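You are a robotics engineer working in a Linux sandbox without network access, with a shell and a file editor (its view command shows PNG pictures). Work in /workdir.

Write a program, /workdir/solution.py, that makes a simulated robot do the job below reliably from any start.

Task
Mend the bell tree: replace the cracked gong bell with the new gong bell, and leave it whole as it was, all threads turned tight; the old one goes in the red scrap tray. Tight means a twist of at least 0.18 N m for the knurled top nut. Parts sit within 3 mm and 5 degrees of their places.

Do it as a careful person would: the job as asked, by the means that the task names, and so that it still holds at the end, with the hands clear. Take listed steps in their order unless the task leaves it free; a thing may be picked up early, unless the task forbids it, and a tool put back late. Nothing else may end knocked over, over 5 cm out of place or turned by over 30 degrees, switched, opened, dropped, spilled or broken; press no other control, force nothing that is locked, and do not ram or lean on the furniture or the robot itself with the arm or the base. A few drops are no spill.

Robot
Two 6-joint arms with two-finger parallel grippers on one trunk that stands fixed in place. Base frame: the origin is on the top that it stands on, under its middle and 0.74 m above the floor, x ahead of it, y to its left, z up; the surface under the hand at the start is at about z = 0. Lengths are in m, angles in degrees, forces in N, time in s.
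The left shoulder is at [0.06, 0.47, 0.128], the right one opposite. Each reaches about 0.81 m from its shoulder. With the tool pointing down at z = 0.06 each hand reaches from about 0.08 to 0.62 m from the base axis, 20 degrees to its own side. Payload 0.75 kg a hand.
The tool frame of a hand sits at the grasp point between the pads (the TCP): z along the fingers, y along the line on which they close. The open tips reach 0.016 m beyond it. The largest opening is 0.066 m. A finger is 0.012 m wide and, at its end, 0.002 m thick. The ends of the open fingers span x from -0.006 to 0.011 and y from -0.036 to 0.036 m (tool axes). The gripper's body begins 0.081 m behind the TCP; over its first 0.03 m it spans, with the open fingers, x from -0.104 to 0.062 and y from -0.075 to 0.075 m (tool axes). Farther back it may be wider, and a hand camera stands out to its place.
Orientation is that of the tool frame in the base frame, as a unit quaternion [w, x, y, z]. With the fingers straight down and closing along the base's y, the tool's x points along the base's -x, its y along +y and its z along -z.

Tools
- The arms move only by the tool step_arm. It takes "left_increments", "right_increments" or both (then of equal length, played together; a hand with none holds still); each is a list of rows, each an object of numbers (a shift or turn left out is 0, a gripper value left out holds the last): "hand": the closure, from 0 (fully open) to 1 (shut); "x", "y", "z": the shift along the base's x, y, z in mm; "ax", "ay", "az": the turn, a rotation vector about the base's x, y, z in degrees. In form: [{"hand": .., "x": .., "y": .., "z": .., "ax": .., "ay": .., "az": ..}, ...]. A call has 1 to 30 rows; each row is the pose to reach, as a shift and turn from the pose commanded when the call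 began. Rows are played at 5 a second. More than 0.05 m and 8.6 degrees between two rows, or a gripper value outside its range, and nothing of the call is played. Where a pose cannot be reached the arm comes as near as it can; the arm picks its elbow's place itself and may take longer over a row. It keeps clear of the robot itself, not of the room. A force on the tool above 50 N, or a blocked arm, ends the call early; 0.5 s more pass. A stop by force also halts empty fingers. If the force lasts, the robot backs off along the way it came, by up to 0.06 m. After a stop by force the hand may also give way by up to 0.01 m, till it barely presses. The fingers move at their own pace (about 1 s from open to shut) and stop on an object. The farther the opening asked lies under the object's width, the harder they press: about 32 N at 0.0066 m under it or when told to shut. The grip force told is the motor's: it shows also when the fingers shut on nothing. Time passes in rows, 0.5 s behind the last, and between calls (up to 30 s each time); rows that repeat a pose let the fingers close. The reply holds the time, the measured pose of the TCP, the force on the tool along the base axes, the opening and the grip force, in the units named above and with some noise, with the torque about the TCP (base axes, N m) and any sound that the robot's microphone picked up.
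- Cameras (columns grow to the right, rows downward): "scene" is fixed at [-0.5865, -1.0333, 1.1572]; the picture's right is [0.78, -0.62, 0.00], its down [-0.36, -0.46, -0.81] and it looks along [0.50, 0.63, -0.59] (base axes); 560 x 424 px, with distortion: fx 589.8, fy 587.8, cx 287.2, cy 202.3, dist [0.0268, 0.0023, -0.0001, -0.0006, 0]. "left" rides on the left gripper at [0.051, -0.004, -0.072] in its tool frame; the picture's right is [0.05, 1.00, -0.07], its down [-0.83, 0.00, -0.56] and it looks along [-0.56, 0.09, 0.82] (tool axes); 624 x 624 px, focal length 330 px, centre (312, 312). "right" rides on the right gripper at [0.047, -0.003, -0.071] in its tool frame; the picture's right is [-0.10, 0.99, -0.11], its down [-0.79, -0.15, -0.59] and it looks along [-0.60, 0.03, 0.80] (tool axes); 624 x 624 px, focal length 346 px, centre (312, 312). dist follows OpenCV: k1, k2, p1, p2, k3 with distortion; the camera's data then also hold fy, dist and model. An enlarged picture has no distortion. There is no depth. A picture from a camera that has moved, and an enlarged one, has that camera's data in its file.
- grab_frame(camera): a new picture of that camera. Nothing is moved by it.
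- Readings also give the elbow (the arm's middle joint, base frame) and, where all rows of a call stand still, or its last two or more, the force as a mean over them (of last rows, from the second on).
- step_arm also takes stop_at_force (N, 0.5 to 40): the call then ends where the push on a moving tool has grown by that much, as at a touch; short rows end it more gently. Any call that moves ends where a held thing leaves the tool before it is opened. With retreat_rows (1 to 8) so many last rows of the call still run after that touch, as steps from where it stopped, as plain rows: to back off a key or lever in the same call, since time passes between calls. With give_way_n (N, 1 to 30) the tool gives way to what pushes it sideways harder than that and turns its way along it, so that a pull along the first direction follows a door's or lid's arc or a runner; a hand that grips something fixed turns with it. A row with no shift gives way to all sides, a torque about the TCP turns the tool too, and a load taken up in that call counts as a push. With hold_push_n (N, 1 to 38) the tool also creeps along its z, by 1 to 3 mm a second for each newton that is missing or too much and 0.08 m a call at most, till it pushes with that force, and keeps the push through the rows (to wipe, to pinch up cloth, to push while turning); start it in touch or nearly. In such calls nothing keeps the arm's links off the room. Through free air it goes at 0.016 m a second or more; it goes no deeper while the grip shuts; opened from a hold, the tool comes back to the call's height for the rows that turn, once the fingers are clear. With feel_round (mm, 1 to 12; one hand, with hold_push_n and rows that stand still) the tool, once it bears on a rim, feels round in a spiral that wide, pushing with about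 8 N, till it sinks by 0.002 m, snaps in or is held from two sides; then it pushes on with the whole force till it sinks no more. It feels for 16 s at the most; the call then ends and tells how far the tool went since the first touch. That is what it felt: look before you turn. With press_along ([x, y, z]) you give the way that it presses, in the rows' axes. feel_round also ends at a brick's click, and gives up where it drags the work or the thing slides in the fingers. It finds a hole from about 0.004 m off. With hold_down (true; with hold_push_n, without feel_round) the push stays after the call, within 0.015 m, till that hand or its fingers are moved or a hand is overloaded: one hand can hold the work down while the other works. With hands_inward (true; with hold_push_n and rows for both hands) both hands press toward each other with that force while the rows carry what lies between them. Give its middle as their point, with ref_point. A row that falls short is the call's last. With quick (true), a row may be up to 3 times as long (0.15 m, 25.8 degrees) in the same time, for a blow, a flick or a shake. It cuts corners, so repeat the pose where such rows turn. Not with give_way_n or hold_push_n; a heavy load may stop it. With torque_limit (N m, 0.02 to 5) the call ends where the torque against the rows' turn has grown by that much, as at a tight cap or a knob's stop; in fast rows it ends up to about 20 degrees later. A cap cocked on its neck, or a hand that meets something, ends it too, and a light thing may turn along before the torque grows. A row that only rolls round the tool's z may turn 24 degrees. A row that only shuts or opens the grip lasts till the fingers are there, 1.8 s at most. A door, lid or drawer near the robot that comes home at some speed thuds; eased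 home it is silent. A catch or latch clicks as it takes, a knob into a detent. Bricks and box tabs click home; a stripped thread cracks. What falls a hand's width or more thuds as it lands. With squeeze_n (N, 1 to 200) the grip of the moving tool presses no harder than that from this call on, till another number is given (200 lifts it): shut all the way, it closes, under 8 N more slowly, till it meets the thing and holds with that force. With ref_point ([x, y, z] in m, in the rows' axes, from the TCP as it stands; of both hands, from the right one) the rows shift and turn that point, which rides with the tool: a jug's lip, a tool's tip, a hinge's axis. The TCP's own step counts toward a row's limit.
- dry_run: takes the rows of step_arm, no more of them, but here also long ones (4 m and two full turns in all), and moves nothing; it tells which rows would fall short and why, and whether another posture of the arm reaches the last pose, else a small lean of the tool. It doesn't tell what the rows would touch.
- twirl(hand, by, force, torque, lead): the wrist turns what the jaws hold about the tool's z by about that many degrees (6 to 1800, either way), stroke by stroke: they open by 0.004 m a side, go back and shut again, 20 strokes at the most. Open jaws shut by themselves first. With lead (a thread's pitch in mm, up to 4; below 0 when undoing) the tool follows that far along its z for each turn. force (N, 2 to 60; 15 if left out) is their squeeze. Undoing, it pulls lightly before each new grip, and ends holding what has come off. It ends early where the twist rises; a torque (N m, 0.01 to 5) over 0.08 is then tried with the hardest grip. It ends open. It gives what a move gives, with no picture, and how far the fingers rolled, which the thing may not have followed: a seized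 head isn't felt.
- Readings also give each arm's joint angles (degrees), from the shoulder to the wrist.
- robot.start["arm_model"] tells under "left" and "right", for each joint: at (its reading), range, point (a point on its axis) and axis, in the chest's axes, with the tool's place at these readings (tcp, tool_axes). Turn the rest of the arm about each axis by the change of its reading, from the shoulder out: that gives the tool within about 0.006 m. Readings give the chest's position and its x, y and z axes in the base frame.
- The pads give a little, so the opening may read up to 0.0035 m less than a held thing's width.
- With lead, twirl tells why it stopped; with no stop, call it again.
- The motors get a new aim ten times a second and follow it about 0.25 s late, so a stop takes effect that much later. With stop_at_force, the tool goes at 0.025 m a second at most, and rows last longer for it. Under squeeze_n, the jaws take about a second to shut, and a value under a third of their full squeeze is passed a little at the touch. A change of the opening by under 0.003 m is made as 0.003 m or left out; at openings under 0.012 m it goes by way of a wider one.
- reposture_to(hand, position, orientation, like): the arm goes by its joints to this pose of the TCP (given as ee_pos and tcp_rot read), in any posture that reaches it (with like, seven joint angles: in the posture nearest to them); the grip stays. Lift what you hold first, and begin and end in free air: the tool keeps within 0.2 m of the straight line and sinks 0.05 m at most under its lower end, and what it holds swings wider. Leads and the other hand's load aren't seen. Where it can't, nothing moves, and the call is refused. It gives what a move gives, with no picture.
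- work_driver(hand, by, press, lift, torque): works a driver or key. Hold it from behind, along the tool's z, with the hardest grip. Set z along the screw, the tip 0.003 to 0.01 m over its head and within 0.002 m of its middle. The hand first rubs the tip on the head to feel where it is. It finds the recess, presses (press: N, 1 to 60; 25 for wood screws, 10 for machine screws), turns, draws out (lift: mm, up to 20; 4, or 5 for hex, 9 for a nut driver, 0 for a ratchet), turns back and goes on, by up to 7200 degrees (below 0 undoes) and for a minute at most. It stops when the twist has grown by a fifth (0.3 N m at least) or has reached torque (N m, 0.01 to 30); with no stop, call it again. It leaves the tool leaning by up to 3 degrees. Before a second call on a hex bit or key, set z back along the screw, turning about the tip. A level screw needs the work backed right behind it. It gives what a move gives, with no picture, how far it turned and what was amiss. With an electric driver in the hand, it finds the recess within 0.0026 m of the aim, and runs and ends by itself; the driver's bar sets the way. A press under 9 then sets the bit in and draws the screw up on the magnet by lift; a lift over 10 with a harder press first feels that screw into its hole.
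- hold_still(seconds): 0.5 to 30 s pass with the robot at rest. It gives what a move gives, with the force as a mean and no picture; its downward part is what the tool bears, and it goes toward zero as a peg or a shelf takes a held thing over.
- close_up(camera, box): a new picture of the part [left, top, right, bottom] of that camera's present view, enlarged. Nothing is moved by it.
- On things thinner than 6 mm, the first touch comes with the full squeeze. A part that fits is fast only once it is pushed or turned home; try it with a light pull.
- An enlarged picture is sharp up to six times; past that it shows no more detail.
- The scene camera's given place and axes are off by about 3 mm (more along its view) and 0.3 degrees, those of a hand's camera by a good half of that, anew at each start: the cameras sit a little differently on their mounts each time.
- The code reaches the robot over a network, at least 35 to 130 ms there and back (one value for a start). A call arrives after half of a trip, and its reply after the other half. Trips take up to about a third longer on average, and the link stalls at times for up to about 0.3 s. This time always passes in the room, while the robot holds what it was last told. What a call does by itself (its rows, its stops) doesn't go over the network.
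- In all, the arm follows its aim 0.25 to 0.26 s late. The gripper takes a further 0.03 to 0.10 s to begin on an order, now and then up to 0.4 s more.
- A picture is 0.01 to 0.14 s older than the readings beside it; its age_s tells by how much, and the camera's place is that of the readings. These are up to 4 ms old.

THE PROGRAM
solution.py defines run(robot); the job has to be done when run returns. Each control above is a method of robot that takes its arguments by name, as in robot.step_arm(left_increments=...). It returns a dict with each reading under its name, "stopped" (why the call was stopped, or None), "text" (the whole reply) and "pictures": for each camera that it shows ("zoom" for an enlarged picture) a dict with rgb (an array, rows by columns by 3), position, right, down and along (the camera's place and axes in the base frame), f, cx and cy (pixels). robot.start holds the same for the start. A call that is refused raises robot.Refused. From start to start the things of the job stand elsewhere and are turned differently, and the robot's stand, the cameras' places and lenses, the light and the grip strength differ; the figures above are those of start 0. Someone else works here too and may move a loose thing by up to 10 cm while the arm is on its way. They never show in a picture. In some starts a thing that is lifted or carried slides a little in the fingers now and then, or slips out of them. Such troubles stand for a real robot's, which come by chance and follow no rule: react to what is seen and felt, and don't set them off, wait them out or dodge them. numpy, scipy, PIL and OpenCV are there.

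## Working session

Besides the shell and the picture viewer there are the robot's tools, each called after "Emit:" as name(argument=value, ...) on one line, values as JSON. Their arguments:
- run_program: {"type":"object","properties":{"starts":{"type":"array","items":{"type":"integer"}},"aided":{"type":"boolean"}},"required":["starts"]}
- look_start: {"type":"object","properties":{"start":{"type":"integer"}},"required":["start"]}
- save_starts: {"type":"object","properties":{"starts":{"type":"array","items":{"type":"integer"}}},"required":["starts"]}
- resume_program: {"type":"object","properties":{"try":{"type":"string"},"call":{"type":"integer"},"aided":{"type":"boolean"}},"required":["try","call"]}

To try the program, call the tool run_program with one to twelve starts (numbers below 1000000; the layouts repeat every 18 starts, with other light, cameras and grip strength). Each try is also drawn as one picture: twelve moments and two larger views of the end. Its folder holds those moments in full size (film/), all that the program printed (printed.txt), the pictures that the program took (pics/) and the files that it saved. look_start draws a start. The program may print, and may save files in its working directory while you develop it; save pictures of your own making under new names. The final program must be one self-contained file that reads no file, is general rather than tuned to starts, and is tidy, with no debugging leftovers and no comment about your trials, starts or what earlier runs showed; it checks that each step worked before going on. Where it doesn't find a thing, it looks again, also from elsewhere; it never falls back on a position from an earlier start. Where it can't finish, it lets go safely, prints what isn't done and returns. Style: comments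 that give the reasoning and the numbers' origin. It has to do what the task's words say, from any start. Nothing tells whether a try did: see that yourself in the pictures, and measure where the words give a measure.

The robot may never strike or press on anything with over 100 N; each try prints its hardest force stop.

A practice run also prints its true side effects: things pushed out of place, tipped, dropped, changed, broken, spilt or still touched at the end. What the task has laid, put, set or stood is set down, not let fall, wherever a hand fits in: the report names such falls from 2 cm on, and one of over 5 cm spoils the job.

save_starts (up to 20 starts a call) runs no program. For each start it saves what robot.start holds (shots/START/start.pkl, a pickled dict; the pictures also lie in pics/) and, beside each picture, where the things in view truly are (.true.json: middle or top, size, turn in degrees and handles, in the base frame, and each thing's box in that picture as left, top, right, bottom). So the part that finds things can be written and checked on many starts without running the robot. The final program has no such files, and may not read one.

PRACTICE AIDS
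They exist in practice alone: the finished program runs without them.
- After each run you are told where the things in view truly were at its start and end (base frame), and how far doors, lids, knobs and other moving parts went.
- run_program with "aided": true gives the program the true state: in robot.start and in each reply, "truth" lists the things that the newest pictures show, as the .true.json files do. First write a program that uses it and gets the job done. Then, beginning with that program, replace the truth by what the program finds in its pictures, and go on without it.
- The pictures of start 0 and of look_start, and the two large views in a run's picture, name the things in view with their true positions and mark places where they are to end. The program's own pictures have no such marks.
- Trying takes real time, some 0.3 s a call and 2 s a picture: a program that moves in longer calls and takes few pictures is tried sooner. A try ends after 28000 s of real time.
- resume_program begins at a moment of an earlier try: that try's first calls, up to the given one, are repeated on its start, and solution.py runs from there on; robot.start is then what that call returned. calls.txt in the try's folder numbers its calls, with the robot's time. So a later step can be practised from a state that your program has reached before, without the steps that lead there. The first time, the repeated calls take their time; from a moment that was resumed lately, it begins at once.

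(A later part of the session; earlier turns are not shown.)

Emit:
run_program(starts=[6,0,11], aided=true)

```text
start 6: the program ran to its end; ended at 197 s after 121 calls; force stops 0; side effects: none; picture: runs/009_start6/film.png
truly, at the start (base frame, m): bell tree foot middle [0.256, -0.055, 0.092], turned -81.0 degrees; largest gong bell middle [0.256, -0.055, 0.052], turned -81.0 degrees; large gong bell middle [0.256, -0.055, 0.079], turned -81.0 degrees; new gong bell middle [0.306, -0.264, 0.02], turned -81.0 degrees; small gong bell middle [0.256, -0.055, 0.133], turned -81.0 degrees; smallest gong bell middle [0.256, -0.055, 0.16], turned -81.0 degrees; knurled top nut middle [0.256, -0.055, 0.196], turned -81.0 degrees; cracked gong bell middle [0.256, -0.055, 0.106], turned -81.0 degrees; red scrap tray top [0.257, 0.164, 0.003], turned -94.0 degrees; red scrap tray middle [0.257, 0.164, 0.005], turned -94.0 degrees; spares tray middle [0.287, -0.298, 0.005], turned -79.0 degrees; leaflet middle [0.547, -0.165, 0.13], turned -96.0 degrees
truly, at the end (base frame, m): bell tree foot middle [0.256, -0.055, 0.092], turned -81.0 degrees; largest gong bell middle [0.256, -0.055, 0.052], turned -81.0 degrees; large gong bell middle [0.256, -0.055, 0.079], turned -81.0 degrees; new gong bell middle [0.306, -0.264, 0.02], turned -81.0 degrees; small gong bell middle [0.256, -0.055, 0.133], turned -81.0 degrees; smallest gong bell middle [0.256, -0.055, 0.16], turned -81.0 degrees; knurled top nut middle [0.256, -0.055, 0.196], turned -81.0 degrees; cracked gong bell middle [0.256, -0.055, 0.106], turned -81.0 degrees; red scrap tray top [0.257, 0.164, 0.003], turned -94.0 degrees; spares tray middle [0.287, -0.298, 0.005], turned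 -79.0 degrees; red scrap tray middle [0.257, 0.164, 0.005], turned -94.0 degrees; leaflet middle [0.547, -0.165, 0.13], turned -96.0 degrees; clothes basket middle [0.453, -0.58, 0.035], turned 179.0 degrees
('left', 'hi') resid [0.06 0.03 0.05] [0.21 0.14 0.23]
   1 [ 0.51  0.32  0.16 -0.82 -0.59  0.22] [0.04 0.21 0.23 0.15 0.26 0.13]
   -1 [ 0.35 -1.17  0.03 -1.09 -0.65 -0.02] [0.07 0.19 0.42 0.12 0.17 0.16]
('left', 'in') resid [0.03 0.04 0.06] [0.19 0.14 0.38]
   1 [ 0.8   1.35  0.17 -0.8  -1.04  1.08] [0.17 0.12 0.14 0.14 0.17 0.23]
   -1 [ 0.67  0.49 -0.46 -1.14 -1.37  1.1 ] [0.18 0.18 0.15 0.15 0.19 0.2 ]
('right', 'hi') resid [0.05 0.06 0.04] [0.21 0.17 0.21]
   1 [ 0.57  0.32  0.07 -0.91 -0.3   0.25] [0.08 0.28 0.42 0.11 0.31 0.21]
   -1 [ 0.39 -1.35 -0.07 -1.09 -0.63  0.04] [0.08 0.25 0.28 0.13 0.39 0.13]
('right', 'in') resid [0.02 0.03 0.06] [0.17 0.15 0.46]
   1 [ 0.87  1.32  0.08 -0.82 -0.84  1.19] [0.11 0.18 0.19 0.18 0.13 0.23]
   -1 [ 0.64  0.3  -0.68 -1.18 -1.12  0.97] [0.11 0.13 0.17 0.11 0.19 0.27]

start 0: the program ran to its end; ended at 186 s after 121 calls; force stops 0; side effects: none; picture: runs/009_start0/film.png
truly, at the start (base frame, m): bell tree foot middle [0.26, -0.071, 0.094], turned -91.0 degrees; largest gong bell middle [0.26, -0.071, 0.054], turned -91.0 degrees; large gong bell middle [0.26, -0.071, 0.081], turned -91.0 degrees; new gong bell middle [0.273, -0.287, 0.023], turned -91.0 degrees; small gong bell middle [0.26, -0.071, 0.134], turned -91.0 degrees; smallest gong bell middle [0.26, -0.071, 0.161], turned -91.0 degrees; knurled top nut middle [0.26, -0.071, 0.197], turned -91.0 degrees; cracked gong bell middle [0.26, -0.071, 0.107], turned -91.0 degrees; red scrap tray top [0.247, 0.12, 0.006],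 turned -108.0 degrees; spares tray middle [0.239, -0.302, 0.008], turned -98.0 degrees; leaflet middle [0.581, -0.012, 0.132], turned -94.0 degrees
truly, at the end (base frame, m): bell tree foot middle [0.26, -0.071, 0.094], turned -91.0 degrees; largest gong bell middle [0.26, -0.071, 0.054], turned -91.0 degrees; large gong bell middle [0.26, -0.071, 0.081], turned -91.0 degrees; new gong bell middle [0.273, -0.287, 0.023], turned -91.0 degrees; small gong bell middle [0.26, -0.071, 0.134], turned -91.0 degrees; smallest gong bell middle [0.26, -0.071, 0.161], turned -91.0 degrees; knurled top nut middle [0.26, -0.071, 0.197], turned -91.0 degrees; cracked gong bell middle [0.26, -0.071, 0.107], turned -91.0 degrees; red scrap tray top [0.247, 0.12, 0.006], turned -108.0 degrees; spares tray middle [0.239, -0.302, 0.008], turned -98.0 degrees; red scrap tray middle [0.247, 0.12, 0.008], turned -108.0 degrees; clothes basket middle [0.401, -0.623, 0.042], turned 175.0 degrees; yellow t-shirt middle [0.41, -0.626, 0.036], its own corners (two of the hem, then the upper outer ends) [[0.413, -0.547, 0.005], [0.415, -0.62, 0.005], [0.308, -0.667, 0.005], [0.492, -0.578, 0.005]], the middle of its top edge [0.38, -0.708, 0.009], 21% lying open; leaflet middle [0.581, -0.012, 0.132], turned -94.0 degrees
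('left', 'hi') resid [0.05 0.05 0.04] [0.21 0.19 0.23]
   1 [-0.05  0.25 -0.59  0.09  0.48  0.05] [0.14 0.25 0.3  0.15 0.22 0.2 ]
   -1 [-0.17 -1.36 -0.7  -0.07  0.33 -0.18] [0.12 0.26 0.46 0.14 0.32 0.18]
('left', 'in') resid [0.02 0.03 0.05] [0.2  0.15 0.34]
   1 [ 0.04  0.74 -0.11  0.16  0.09 -0.07] [0.15 0.16 0.21 0.13 0.17 0.23]
   -1 [-0.24 -0.28 -0.83 -0.13 -0.1  -0.07] [0.13 0.11 0.1  0.12 0.12 0.24]
('right', 'hi') resid [0.05 0.05 0.03] [0.19 0.16 0.25]
   1 [ 0.42  0.06 -0.01 -0.64 -0.19  0.11] [0.19 0.37 0.32 0.13 0.31 0.11]
   -1 [ 0.14 -1.49 -0.17 -0.84 -0.33 -0.07] [0.12 0.18 0.41 0.13 0.31 0.16]
('right', 'in') resid [0.03 0.05 0.09] [0.28 0.16 0.38]
   1 [ 0.37  1.02  0.02 -0.52 -0.51  0.68] [0.15 0.21 0.14 0.09 0.16 0.26]
   -1 [ 0.31  0.19 -0.7  -0.83 -0.77  0.59] [0.14 0.12 0.12 0.14 0.2  0.31]

start 11: the program ran to its end; ended at 186 s after 121 calls; force stops 0; side effects: none; picture: runs/009_start11/film.png
truly, at the start (base frame, m): bell tree foot middle [0.289, -0.009, 0.09], turned -99.0 degrees; largest gong bell middle [0.289, -0.009, 0.051], turned -99.0 degrees; large gong bell middle [0.289, -0.009, 0.077], turned -99.0 degrees; new gong bell middle [0.271, -0.223, 0.02], turned -99.0 degrees; small gong bell middle [0.289, -0.009, 0.13], turned -99.0 degrees; smallest gong bell middle [0.289, -0.009, 0.157], turned -99.0 degrees; knurled top nut middle [0.289, -0.009, 0.192], turned -99.0 degrees; cracked gong bell middle [0.289, -0.009, 0.104], turned -99.0 degrees; red scrap tray top [0.226, 0.178, 0.004], turned -87.0 degrees; red scrap tray middle [0.226, 0.178, 0.006], turned -87.0 degrees; spares tray middle [0.307, -0.238, 0.006], turned -87.0 degrees; leaflet middle [0.542, -0.067, 0.13], turned -73.0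 degrees
truly, at the end (base frame, m): bell tree foot middle [0.289, -0.009, 0.09], turned -99.0 degrees; largest gong bell middle [0.289, -0.009, 0.051], turned -99.0 degrees; large gong bell middle [0.289, -0.009, 0.077], turned -99.0 degrees; new gong bell middle [0.271, -0.223, 0.02], turned -99.0 degrees; small gong bell middle [0.289, -0.009, 0.13], turned -99.0 degrees; smallest gong bell middle [0.289, -0.009, 0.157], turned -99.0 degrees; knurled top nut middle [0.289, -0.009, 0.192], turned -99.0 degrees; cracked gong bell middle [0.289, -0.009, 0.104], turned -99.0 degrees; red scrap tray top [0.226, 0.178, 0.004], turned -87.0 degrees; red scrap tray middle [0.226, 0.178, 0.006], turned -87.0 degrees; spares tray middle [0.307, -0.238, 0.006], turned -87.0 degrees; leaflet middle [0.542, -0.067, 0.13], turned -73.0 degrees; clothes basket middle [0.52, -0.537, 0.036], turned -172.0 degrees; yellow t-shirt middle [0.53, -0.538, 0.033], its own corners (two of the hem, then the upper outer ends) [[0.514, -0.461, 0.003], [0.532, -0.531, 0.003], [0.439, -0.601, 0.002], [0.598, -0.473, 0.002]], the middle of its top edge [0.519, -0.625, 0.006], 21% lying open
('left', 'hi') resid [0.04 0.05 0.03] [0.18 0.18 0.25]
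   1 [ 0.52  0.04  0.09 -0.85 -0.32  0.23] [0.08 0.72 0.44 0.14 0.28 0.09]
   -1 [ 0.31 -1.35 -0.09 -1.03 -0.44 -0.05] [0.08 0.38 0.38 0.14 0.34 0.16]
('left', 'in') resid [0.03 0.03 0.05] [0.21 0.13 0.37]
   1 [ 0.75  1.08  0.25 -0.8  -0.81  0.89] [0.2  0.16 0.07 0.11 0.16 0.14]
   -1 [ 0.45  0.15 -0.51 -1.04 -1.12  0.97] [0.18 0.11 0.09 0.12 0.17 0.2 ]
('right', 'hi') resid [0.06 0.05 0.05] [0.18 0.15 0.16]
   1 [ 0.57  0.05  0.4  -0.8  -0.52  0.25] [0.09 0.41 0.3  0.1  0.16 0.17]
   -1 [ 0.27 -1.34  0.08 -1.16 -0.79 -0.04] [0.08 0.14 0.3  0.12 0.22 0.11]
('right', 'in') resid [0.03 0.04 0.07] [0.26 0.17 0.4 ]
   1 [ 0.85  1.36  0.2  -0.87 -1.04  1.25] [0.19 0.13 0.16 0.13 0.16 0.18]
   -1 [ 0.63  0.44 -0.48 -1.16 -1.35  0.97] [0.11 0.13 0.14 0.14 0.22 0.19]
```

```bash
cd /workdir; ls; ls dev runs; cat dev/base.py; cat dev/kin.py
```

```text
dev
pics
runs
shots
solution.py
start0
dev:
P.pkl
__pycache__
a4.pkl
a4.py
a4b.py
base.py
calib.py
e1.py
e2.py
e3.py
e4.py
e5.py
e6.py
fing.py
kin.py
lay.py
mont.py
plot.py
rect.py
t1.py
util.py
vis0.py
vis1.py

runs:
002_start6
004_start6
005_start0
005_start6
006_start6
007_start0
007_start11
007_start2
007_start3
008_start6
009_start0
009_start11
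009_start6
import numpy as np, cv2, pickle, os, sys, time
from scipy.spatial.transform import Rotation as Rot
np.set_printoptions(precision=4,suppress=True,linewidth=200)
SH={'left':np.array([.06,.47]),'right':np.array([.06,-.47])}
def toolR(az,tilt=0,roll=0):
    return Rot.from_euler('z',az,degrees=True).as_matrix()@Rot.from_euler('y',-tilt,degrees=True).as_matrix()@np.diag([-1.,1,-1])@Rot.from_euler('z',roll,degrees=True).as_matrix()
def azim(side,p):
    d=np.array(p[:2])-SH[side]; return np.degrees(np.arctan2(d[1],d[0]))
def proj(p,X):
    d=np.array(X)-p['position']; z=d@p['along']
    return p['cx']+p['f']*(d@p['right'])/z, p['cy']+p.get('fy',p['f'])*(d@p['down'])/z, z
class Bot:
    def __init__(s,robot):
        s.r=robot; s.last=dict(robot.start); s.log=[]; s.n=0
    def call(s,name,**k):
        o=getattr(s.r,name)(**k); s.n+=1
        if 'clock' in o: s.last=o
        s.log.append((s.n,name,k,{a:b for a,b in o.items() if a!='pictures'}))
        return o
    def pose(s,h):
        w,x,y,z=s.last[h+'_tcp_rot']
        return np.array(s.last[h+'_ee_pos']),Rot.from_quat([x,y,z,w]).as_matrix()
    def rows(s,h,rows,**k):
        return s.call('step_arm',**{h+'_increments':rows},**k)
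    def shift(s,h,d=(0,0,0),rv=(0,0,0),v=0.03,w=7,hold=0,hand=None,**k):
        d=np.array(d,float); rv=np.array(rv,float)
        n=int(max(1,np.ceil(np.linalg.norm(d)/v),np.ceil(np.linalg.norm(rv)/w)))
        parts=int(np.ceil((n+hold)/30)); n=int(np.ceil(n/parts))
        for j in range(parts):
            rows=[]
            for i in range(1,min(30,n+hold)+1):
                t=min(1,i/n)/parts
                r=dict(zip(['x','y','z','ax','ay','az'],map(float,np.r_[d*1000*t,rv*t])))
                if hand is not None: r['hand']=hand
                rows.append(r)
            o=s.rows(h,rows,**k)
            if o['stopped']: print('STOPPED',o['stopped']); break
        return o
    def goto(s,h,p,R=None,**k):
        p0,R0=s.pose(h)
        rv=np.zeros(3) if R is None else Rot.from_matrix(R@R0.T).as_rotvec(degrees=True)
        return s.shift(h,np.array(p)-p0,rv,**k)
    def frame(s,c):
        o=s.call('grab_frame',camera=c); s.truth={t['name']:t for t in o.get('truth',[]) if 'centre' in t}
        return o['pictures'][c]
    def zoom(s,c,u,v,h):
        W,H=(560,424) if c=='scene' else (624,624)
        o=s.call('close_up',camera=c,box=[max(0,int(u-h)),max(0,int(v-h)),min(W,int(u+h)),min(H,int(v+h))]); s.truth={t['name']:t for t in o.get('truth',[]) if 'centre' in t}
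        return o['pictures']['zoom']
    def save(s): pickle.dump(s.log,open('log.pkl','wb'))
    def show(s,h,tag=''):
        l=s.last
        print(s.n,tag,'t',l['clock'],'p',l[h+'_ee_pos'],'F',l.get(h+'_mean force',l[h+'_ft_force']),'T',l[h+'_wrist_torque'],'w',l[h+'_gripper_width'],l[h+'_grip_force'],'q',l[h+'_joint angles'],l['stopped'] or '')
import numpy as np, pickle
from scipy.spatial.transform import Rotation as Rot
class Kin:
    def __init__(s, start, side):
        m=start['arm_model'][side]
        s.idx=[0,1,3,4,5,6]
        s.at=np.radians(m['at'])[s.idx]; s.rng=np.radians(m['range'])[s.idx]
        s.c=np.array(start['chest position'])
        s.P=np.array(m['point'])[s.idx]+s.c; A=np.array(m['axis'])[s.idx]; s.A=A/np.linalg.norm(A,axis=1)[:,None]
        s.tcp=np.array(m['tcp'])+s.c; s.R0=Rot.from_matrix(np.array(m['tool_axes']).T).as_matrix()
    def fk(s,q,full=False):
        R=np.eye(3); t=np.zeros(3); Ps=[];As=[]
        for i in range(6):
            Ps.append(R@s.P[i]+t); As.append(R@s.A[i])
            Ri=Rot.from_rotvec(s.A[i]*(q[i]-s.at[i])).as_matrix()
            t=R@(s.P[i]-Ri@s.P[i])+t; R=R@Ri
        p=R@s.tcp+t; R=R@s.R0
        if full: return p,R,np.array(Ps),np.array(As)
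        return p,R
    def jac(s,q):
        p,R,P,A=s.fk(q,True)
        return np.vstack([np.cross(A,p-P).T,A.T])
    def ik(s,p,R,q0=None):
        q=s.at.copy() if q0 is None else q0.copy()
        for it in range(100):
            p1,R1,P,A=s.fk(q,True)
            e=np.r_[p-p1,0.2*Rot.from_matrix(R@R1.T).as_rotvec()]
            if np.linalg.norm(e)<1e-5: break
            J=np.vstack([np.cross(A,p1-P).T,0.2*A.T])
            dq=np.linalg.solve(J.T@J+1e-5*np.eye(6),J.T@e)
            dq*=min(1,0.3/np.abs(dq).max())
            q=np.clip(q+dq,s.rng[:,0],s.rng[:,1])
        return q,np.linalg.norm(e)
def toolR(az,tilt,roll=0):
    D=np.diag([-1.,1,-1])
    return Rot.from_euler('z',az,degrees=True).as_matrix()@Rot.from_euler('y',-tilt,degrees=True).as_matrix()@D@Rot.from_euler('z',roll,degrees=True).as_matrix()
if __name__=='__main__':
    d=pickle.load(open('shots/0/start.pkl','rb'))
    k=Kin(d,'right')
    for tilt in [0,5,10,20,30,45,60]:
        out=[]
        for z in [0.03,0.12,0.19,0.2,0.21,0.22,0.24,0.26,0.30]:
            best=None;q=None;lo=None
            for r in np.arange(0.1,0.8,0.005):
                p=np.array([0.06+r*np.cos(1.0),-0.47+r*np.sin(1.0),z])
                q,e=k.ik(p,toolR(np.degrees(1.0),tilt))
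                if e<1e-4: best=(round(r,3),int(np.degrees(q[2])),int(np.degrees(q[4]))); lo=lo or r
                elif best: break
            out.append(f'{z}:{lo:.2f}-{best[0]}({best[1]},{best[2]})')
        print(tilt,*out)
```

```bash
cd /workdir; cat dev/vis1.py; cat dev/a4b.py; cat solution.py
```

```text
import numpy as np, cv2
from scipy.spatial.transform import Rotation as Rot
Z=np.array([0,0,1.])
def unit(v): return v/np.linalg.norm(v,axis=-1,keepdims=True)
PAR={'R0': 53.0, 'R1': 47.22, 'R2': 41.44, 'R3': 35.66, 'R4': 29.88, 'H': 33.8, 'Hd': 21.1, 'hub': 9.7,'hubt':9.4, 'bore': 4.05, 'z0': 37.5, 'pitch': 27.03,'nz0':179.5, 'nr': 12.65, 'nh': 13.4, 'nr1': 7.8, 'nz1': 15.5, 'nr2': 5.95, 'nz2': 18.4, 'nr3': 8.8, 'nz3': 23.2, 'nz4': 27.1, 'nr5': 3.9, 'nz5': 33, 'nr6': 1.45, 'nz6': 38.7, 'fr': 62.7, 'fz': 13., 'fr1': 61.2, 'fz1': 16.3, 'fr2': 52., 'fz2': 18., 'fr3': 49.1, 'fz3': 23., 'rod': 3.5, 'rodz': 189.0, 'u1': 0.981, 'u2': 0.901, 'u3': 0.767, 'u4': 0.598, 'u5': 0.383, 'r1': 0.986, 'r2': 0.935, 'h1': 3.8, 'h2': 7.46,'dh1':1.1,'dh2':1.1, 'fr0': 61.2, 'fz0': 3.2}
from scipy.interpolate import PchipInterpolator as _I
def bell(i,P=PAR):
    R=P['R%d'%i]; hub=P['hub']
    zz=np.array([0,5,9,13,16,18.5,P['Hd']]); u=np.array([1,P['u1'],P['u2'],P['u3'],P['u4'],P['u5'],0])
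    t=np.linspace(0,6,13); prof=np.vstack([np.c_[hub+(R-hub)*_I(range(7),u)(t),_I(range(7),zz)(t)],[[hub,P['H']-0.4],[P['hubt'],P['H']]]])
    return prof,[(R,0,0),(P['hubt'],P['H'],0),(P['bore'],P['H'],0),(hub+(R-hub)*P['r1'],P['h1']+(P['dh1']-1.1)*(i-2),1),(hub+(R-hub)*P['r2'],P['h2']+(P['dh2']-1.1)*(i-2),1)]
def nut(P=PAR):
    prof=np.array([(P['nr'],0),(P['nr'],P['nh']),(P['nr1'],P['nz1']),(P['nr2'],P['nz2']),(P['nr3'],P['nz3']),(P['nr3'],P['nz4']),(P['nr5'],P['nz5']),(P['nr6'],P['nz6'])])
    return prof,[(P['nr'],0,0),(P['nr'],P['nh'],0),(P['nr6'],P['nz6'],0)]
def foot(P=PAR):
    return np.array([(P['fr0'],0),(P['fr'],P['fz0']),(P['fr'],P['fz']),(P['fr1'],P['fz1']),(P['fr2'],P['fz2']),(P['fr3'],P['fz3'])]),[]
def rod(P=PAR):
    return np.array([(P['rod'],20),(P['rod'],P['rodz'])]),[(P['rod'],P['rodz'],0)]
def tree(n=5,withnut=True,P=PAR):
    parts=[(foot(P),0)]+[(bell(i,P),P['z0']+i*P['pitch']) for i in range(n)]
    parts.append((nut(P),P['nz0']) if withnut else (rod(P),0))
    return parts
class Shape:
    def __init__(s,parts):
        s.profiles=[(p+[0,z])/1000 for (p,c),z in parts]
        s.circles=np.array([(r/1000,(h+z)/1000,k,j) for j,((p,c),z) in enumerate(parts) for r,h,k in c])
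        zs=np.concatenate([p[:,1] for p in s.profiles]); s.top=zs.max()
        s.z=np.unique(np.r_[np.arange(zs.min(),s.top,0.0015),[p[j,1] for p in s.profiles for j in (0,-1)]])
        s.r=np.max([np.interp(s.z,p[:,1],p[:,0],0,0) for p in s.profiles],axis=0)
        # surface samples with normals; convex corners get a fan of normals
        pts=[]
        for j,p in enumerate(s.profiles):
            d=np.diff(p,axis=0); a=np.arctan2(-d[:,0],d[:,1])
            for i in range(len(d)):
                for t in np.linspace(0,1,int(np.hypot(*d[i])/0.0003)+2): pts.append((*(p[i]+t*d[i]),a[i],j))
                if i+1<len(d) and a[i+1]>a[i]:
                    for b in np.arange(a[i],a[i+1],0.004): pts.append((*p[i+1],b,j))
        s.skin=np.array(pts)
    def contour(s,eye,step):
        """points, tangents, kind, part in the shape frame as seen from eye"""
        rho=np.hypot(*eye[:2]); h=eye[2]; phi=np.arctan2(eye[1],eye[0])
        r,z,a,j=s.skin.T
        c=(r-np.tan(a)*(h-z))/max(rho,1e-6); ok=np.abs(c)<1
        th=np.arccos(c[ok]); th=phi+np.r_[th,-th]; r,z,a,j=np.tile(s.skin[ok],(2,1)).T
        P=np.c_[r*np.cos(th),r*np.sin(th),z]; N=np.c_[np.cos(a)*np.cos(th),np.cos(a)*np.sin(th),np.sin(a)]
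        keep=np.unique(np.c_[np.round(P/step),j],axis=0,return_index=True)[1]
        P,N,j=P[keep],N[keep],j[keep]
        Ps,Ts,Ks,Js=[P],[np.cross(N,eye-P)],[np.full(len(P),2)],[j]
        for r,z,k,j in s.circles:
            th=np.linspace(0,2*np.pi,max(8,int(2*np.pi*r/step)),endpoint=False)
            Ps.append(np.c_[r*np.cos(th),r*np.sin(th),0*th+z]); Ts.append(np.c_[-np.sin(th),np.cos(th),0*th]); Ks.append(0*th+k); Js.append(0*th+j)
        P,T,K,J=map(np.concatenate,(Ps,Ts,Ks,Js))
        ok=~s.hides(P,eye)
        return P[ok],unit(T[ok]),K[ok].astype(int),J[ok].astype(int)
    def hides(s,P,eye,margin=-0.0003):
        t=(s.z-P[:,2:])/(eye[2]-P[:,2:]+1e-9)
        x=P[:,:1]+t*(eye[0]-P[:,:1]); y=P[:,1:2]+t*(eye[1]-P[:,1:2])
        return ((t>1e-4)&(t<1)&(np.hypot(x,y)<s.r+margin)).any(1)
class View:
    def __init__(s,p):
        s.c=np.array(p['position'],float); s.R=Rot.from_matrix(np.array([p['right'],p['down'],p['along']],float)).as_matrix()
        s.f=np.array([p['f'],p.get('fy',p['f'])]); s.mid=np.array([p['cx'],p['cy']])-0.5; s.rgb=p['rgb']
        if 'dist' in p:
            K=np.array([[s.f[0],0,s.mid[0]],[0,s.f[1],s.mid[1]],[0,0,1]]); s.rgb=cv2.undistort(s.rgb,K,np.array(p['dist'],float))
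        s.lin=cv2.GaussianBlur(s.rgb.astype('f4'),(0,0),0.7); s.log=np.log(s.lin+20)
    def px(s,P):
        d=(P-s.c)@s.R.T
        return s.mid+s.f*d[...,:2]/np.maximum(d[...,2:],1e-3)
    def sample(s,uv,im=None):
        uv=uv.astype('f4'); return cv2.remap(s.lin if im is None else im,uv[...,0],uv[...,1],cv2.INTER_LINEAR,borderMode=cv2.BORDER_REPLICATE)
def frame(axis):
    x=unit(np.cross([0,1,0],axis)); return np.c_[x,np.cross(axis,x),axis]
def measure(v,shape,o,axis,sc,reach,px=5):
    F=frame(axis); eye=F.T@(v.c-o)/sc
    dist=np.linalg.norm(eye-[0,0,shape.top*0.7])
    P,T,K,J=shape.contour(eye,px*dist/v.f[0])
    W=o+sc*P@F.T; uv=v.px(W); t=unit(v.px(W+1e-4*T@F.T)-uv); n=np.c_[-t[:,1],t[:,0]]
    H_,W_=v.rgb.shape[:2]; ok=(uv>3).all(1)&(uv<[W_-4,H_-4]).all(1)
    P,W,uv,t,n,K,J=P[ok],W[ok],uv[ok],t[ok],n[ok],K[ok],J[ok]
    k=np.arange(-np.ceil(2*reach)-2,np.ceil(2*reach)+2.1,0.5)
    line=uv[:,None]+k[:,None]*n[:,None]
    I=np.mean([v.sample(line+a*t[:,None]) for a in (-2,-1,0,1,2)],axis=0)
    edge=np.linalg.norm(I[:,6:-2]-I[:,2:-6],axis=2)
    dark=np.maximum(0,(np.minimum(I[:,8:].sum(2),I[:,:-8].sum(2))-I[:,4:-4].sum(2)))
    g=np.where(K[:,None]==1,dark,edge)/(I.mean((1,2))[:,None]+20); k=k[4:-4]
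    peak=(g[:,1:-1]>=g[:,2:])&(g[:,1:-1]>g[:,:-2])
    s=g[:,1:-1]**2/(g[:,1:-1]**2+0.15**2)
    val=peak*s*(1+g[:,1:-1])*np.exp(-0.5*(k[1:-1]/reach)**2)
    b=val.argmax(1); i=np.arange(len(b)); g0,g1,g2=g[i,b],g[i,b+1],g[i,b+2]
    d=k[b+1]+0.25*np.clip((g2-g0)/(2*g1-g0-g2+1e-9),-1,1)
    return dict(P=P,W=W,uv=uv,n=n,d=d,w=s[i,b]*peak[i,b],K=K,J=J)
def fit(views,shape,o,axis,sc,sig=(0.02,0.02,0.02,0.1,0.1,1e-6),reaches=(12,9,6,4,3,2,1.5,1.2),px=5):
    o0,a0,s0=o.copy(),axis.copy(),sc; F0=frame(a0); x=np.zeros(6); sig=np.array(sig)
    def pose(x): return o0+x[:3],unit(a0+F0[:,:2]@x[3:5]),s0*(1+x[5])
    for reach in reaches:
        M=[measure(v,shape,*pose(x),reach,px) for v in views]
        def off(x):
            o,a,s=pose(x); F=frame(a)
            return np.concatenate([((v.px(o+s*m['P']@F.T)-m['uv'])*m['n']).sum(1) for v,m in zip(views,M)])
        A=np.array([off(x+1e-5*e)/1e-5 for e in np.eye(6)]).T
        d=np.concatenate([m['d'] for m in M]); w0=np.concatenate([m['w'] for m in M]); dx=np.zeros(6)
        for c in np.geomspace(reach,max(0.5,reach/4),5):
            w=w0/(1+((d-A@dx)/c)**2)**2
            Hs=(A.T*w)@A/4+np.diag(sig**-2.)
            dx=np.linalg.solve(Hs,(A.T*w)@d/4-x/sig**2)
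        x=x+dx
    res=d-A@dx
    return (*pose(x),float(np.mean(w0*np.exp(-0.5*(res/0.8)**2))),np.sqrt(np.diag(np.linalg.inv(Hs))))
def shift_search(v,shape,o,axis,sc,span=50):
    m=measure(v,shape,o,axis,sc,1,6)
    im=cv2.GaussianBlur(v.log,(0,0),1.0); gx=cv2.Sobel(im,cv2.CV_32F,1,0)/4; gy=cv2.Sobel(im,cv2.CV_32F,0,1)/4
    ang=np.round(np.arctan2(m['n'][:,1],m['n'][:,0])/(np.pi/8)).astype(int)%8
    S=np.zeros((2*span+1,)*2,'f4'); tot=(gx**2+gy**2).sum(2)
    for b in range(8):
        e=((gx*np.cos(b*np.pi/8)+gy*np.sin(b*np.pi/8))**2).sum(2)
        e=((e/(tot+0.1**2))**3).astype('f4'); e=cv2.GaussianBlur(cv2.dilate(e,np.ones((3,3))),(0,0),1.5)
        e=cv2.copyMakeBorder(e,span,span,span,span,cv2.BORDER_CONSTANT,value=0.05)
        for u,w in np.round(m['uv'][(ang==b)&(m['K']!=1)]).astype(int): S+=e[w:w+2*span+1,u:u+2*span+1]
    j,i=np.unravel_index(S.argmax(),S.shape); c=m['uv'].mean(0)
    ray=lambda uv: unit(np.r_[(uv-v.mid)/v.f,1]@v.R)
    Q=Rot.from_rotvec(np.cross(ray(c),ray(c+[i-span,j-span]))).as_matrix()
    return v.c+Q@(o-v.c),Q@axis
def draw(v,shape,o,axis,sc,up=1):
    m=measure(v,shape,o,axis,sc,1.2); im=cv2.resize((255*(v.rgb/255.)**0.7).astype('u1'),None,fx=up,fy=up,interpolation=cv2.INTER_CUBIC)
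    for uv,d,w in zip(m['uv'],m['d'],m['w']):
        cv2.circle(im,tuple(np.round(((uv+0.5)*up-0.5)*16).astype(int)),14,(0,255,0) if w>0.3 and abs(d)<1.2 else (255,0,255),-1,cv2.LINE_AA,4)
    return im

FG=np.array([9.08,-0.05,16.84,-0.59,-0.24,16.4,1.53,-9.17,2.58,3.92,9.05])
def fpts(w,G=FG):
    A=G[0:3];B=G[3:6];C=A+[0,G[6],0];Dd=B+[G[7],G[8],-25];E=C+[G[9],G[10],-20]
    P=[];T=[]
    for a,b,n in[(E,C,16),(C,A,2),(A,B,8),(B,Dd,16)]:
        for t in (np.arange(n)+1)/(n+1): P.append(a+t*(b-a)); T.append(unit(b-a))
    P=np.array(P)+[0,w*500,0];T=np.array(T)
    return np.r_[P,P*[1,-1,1]]/1000,np.r_[T,-T*[1,-1,1]]
def fingercal(vw):
    """views in the tool frame with openings -> camera shift"""
    x=np.zeros(3)
    for reach in [16,12,8,5,3,2]:
        rows=[];ds=[];ws=[]
        for v,w in vw:
            P,T=fpts(w); uv=v.px(P-x); t=unit(v.px(P-x+1e-4*T)-uv); n=np.c_[-t[:,1],t[:,0]]
            k=np.arange(-2*reach,2*reach+.1,.5); I=v.sample(uv[:,None]+k[:,None]*n[:,None]).mean(2); g=I[:,2:]-I[:,:-2]; k=k[1:-1]
            b=(g/(I[:,:-2]+10)*np.exp(-.5*(k/reach)**2)).argmax(1); ww=np.maximum(g,0)**2*(np.abs(k-k[b][:,None])<2.6)+1e-9
            ds.append((ww*k).sum(1)/ww.sum(1)); gm=g[np.arange(len(b)),b]; ws.append(gm**2/(gm**2+25))
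            rows.append(np.array([((v.px(P-x-1e-5*e)-uv)*n).sum(1)/1e-5 for e in np.eye(3)]).T)
        A=np.vstack(rows);d=np.concatenate(ds);w0=np.concatenate(ws); dx=np.zeros(3)
        for c in(reach,reach/2,reach/3):
            w=w0/(1+((d-A@dx)/c)**2)**2; dx=np.linalg.solve((A.T*w)@A+np.eye(3)/.002**2,(A.T*w)@d-x/.002**2)
        x=x+dx
    return x,np.median(np.abs(d-A@dx))
def mount(start,h):
    p=start['pictures'][h]; R=Rot.from_matrix(np.array(start['arm_model'][h]['tool_axes']).T).as_matrix()
    return R.T@(p['position']-np.array(start[h+'_ee_pos'])),Rot.from_matrix(np.array([p['right'],p['down'],p['along']])).as_matrix()@R
def inview(p,c,R):
    v=View(p); v.c=c.copy(); v.R=R.copy(); return v
from vis1 import *; from kin import Kin
import pickle
from scipy.optimize import least_squares
np.set_printoptions(precision=2,suppress=True,linewidth=200)
out=pickle.load(open('a4.pkl','rb'))
for mode in ('off','off+grav','off+grav+lash'):
  print(mode)
  for key,(k,o0,sc,obs,c) in out.items():
    h=key[1]; obs=[b for b in obs if b['q']>0.33]
    for b in obs:
        if 'qq' not in b:
            b['qq']=k.ik(b['t'],b['R'],np.radians(b['r'][h+'_joint angles'])[k.idx])[0]
            p,R,P,A=k.fk(b['qq'],True)
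            com=[(P[1]+P[2])/2,(P[2]+P[4])/2,P[4]+0.1*R[:,2]-0.015*R[:,0]]; m=[0.8,0.9,0.7]
            b['g']=np.array([sum(mm*np.cross(cc-P[j],[0,0,-9.8])@A[j] for mm,cc,last in zip(m,com,(1,2,5)) if j<=last) for j in range(6)])
            tau=k.jac(b['qq']).T@np.r_[b['r'][h+'_mean force'],b['r'][h+'_wrist_torque']+np.cross(P[4]-p,b['r'][h+'_mean force'])]; b['tau']=tau
    tm=np.abs([b['tau'] for b in obs]).max(0)
    def res(x,full=False):
        r=[]
        for b in obs:
            q=b['qq']+np.radians(x[:6]+('grav' in mode)*x[10:16]*b['g']+('lash' in mode)*x[16:22]*b['tau']/tm); p,R=k.fk(q)
            ot=c+(b['R'].T@(b['o']+0.1*b['a']-b['t'])-c)*(1+x[9]/100); at=b['R'].T@b['a']
            r.append(np.r_[(p+R@ot-o0-0.1*Z)*1000-x[6:9],np.degrees((R@at)[:2])*3])
        r=np.array(r)
        if full: return r
        return np.r_[r.ravel(),x[:6]/3*.3,x[6:9]/0.5*.3,x[10:]/2*.3]
    x=least_squares(res,np.zeros(22),loss='soft_l1',f_scale=0.5).x; r=res(x,True)
    print(key,'dq',x[:6],'o',x[6:9],'s%.2f'%x[9],'c',x[11:15] if 'grav' in mode else '',x[16:] if 'lash' in mode else '','rms',r.std(0)/[1,1,1,3,3])
print(tm)
import sys; sys.path.insert(0,'/workdir/dev')
from base import *
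from kin import Kin
def run(robot):
    b=Bot(robot); rng=np.random.default_rng(0); out={}
    for h,sg in (('left',1),('right',-1)):
        k=Kin(robot.start,h)
        def qfine():
            q=np.radians(b.last[h+'_joint angles'])[k.idx]; q0=q.copy(); p,R=b.pose(h); e=np.array(b.last[h+'_elbow'])
            for i in range(2):
                p1,R1,P,A=k.fk(q,True); J=k.jac(q)
                Je=np.cross(A,P[2]-P).T; Je[:,2:]=0
                M=np.vstack([J[:3]/1e-4,J[3:]/2e-3,Je/1e-4,np.eye(6)/1e-3])
                r=np.r_[(p-p1)/1e-4,Rot.from_matrix(R@R1.T).as_rotvec()/2e-3,(e-P[2])/1e-4,(q0-q)/1e-3]
                q=q+np.linalg.lstsq(M,r,rcond=None)[0]
            return q,r
        qc=k.at.copy()
        for name,p in (('hi',[0.42,sg*0.2,0.27]),('in',[0.2,sg*0.25,0.12])):
            q0=k.ik(np.array(p) if name=='in' else np.array([0.10,sg*0.47-sg*0.2,0.3]),toolR(azim(h,p)))[0]
            if name=='hi':
                p=np.array([0.06+0.47*np.cos(1.0),sg*(0.47-0.47*np.sin(1.0)),0.265]); q0=k.ik(p,toolR(azim(h,p)))[0]
                if h=='left': b.goto('right',[0.25,-0.3,0.3]); 
            rec=[]
            for i in range(30):
                qn=q0+np.radians(rng.choice([-1,1],6)*rng.uniform(0.3,1.3,6)*[1,2,1,1,1,1])
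                if h=='right' and name=='hi' and i==0:
                    p0,R0=k.fk(qc); qc=k.ik(np.array([0.25,-0.3,0.3]),R0)[0]
                p0,R0=k.fk(qc); p1,R1=k.fk(qn); qa=qfine()[0]
                b.shift(h,p1-p0,Rot.from_matrix(R1@R0.T).as_rotvec(degrees=True),v=0.03 if i%2==0 else np.linalg.norm(p1-p0)/6,hold=1)
                qc=qn; q,r=qfine(); rec.append(np.r_[np.degrees(q-qa),np.degrees(qc-q),r])
            out[h,name]=np.array(rec)
    pickle.dump(out,open('rec.pkl','wb'))
    np.set_printoptions(precision=2)
    for key,r in out.items():
        r=r[1:]; print(key,'resid',np.abs(r[:,12:15]).mean(0)/10,np.abs(r[:,18:21]).mean(0)/10)
        for s in (1,-1):
            print('  ',s,np.array([r[s*r[:,j]>0.15,6+j].mean() for j in range(6)]),np.array([r[s*r[:,j]>0.15,6+j].std() for j in range(6)]))
```

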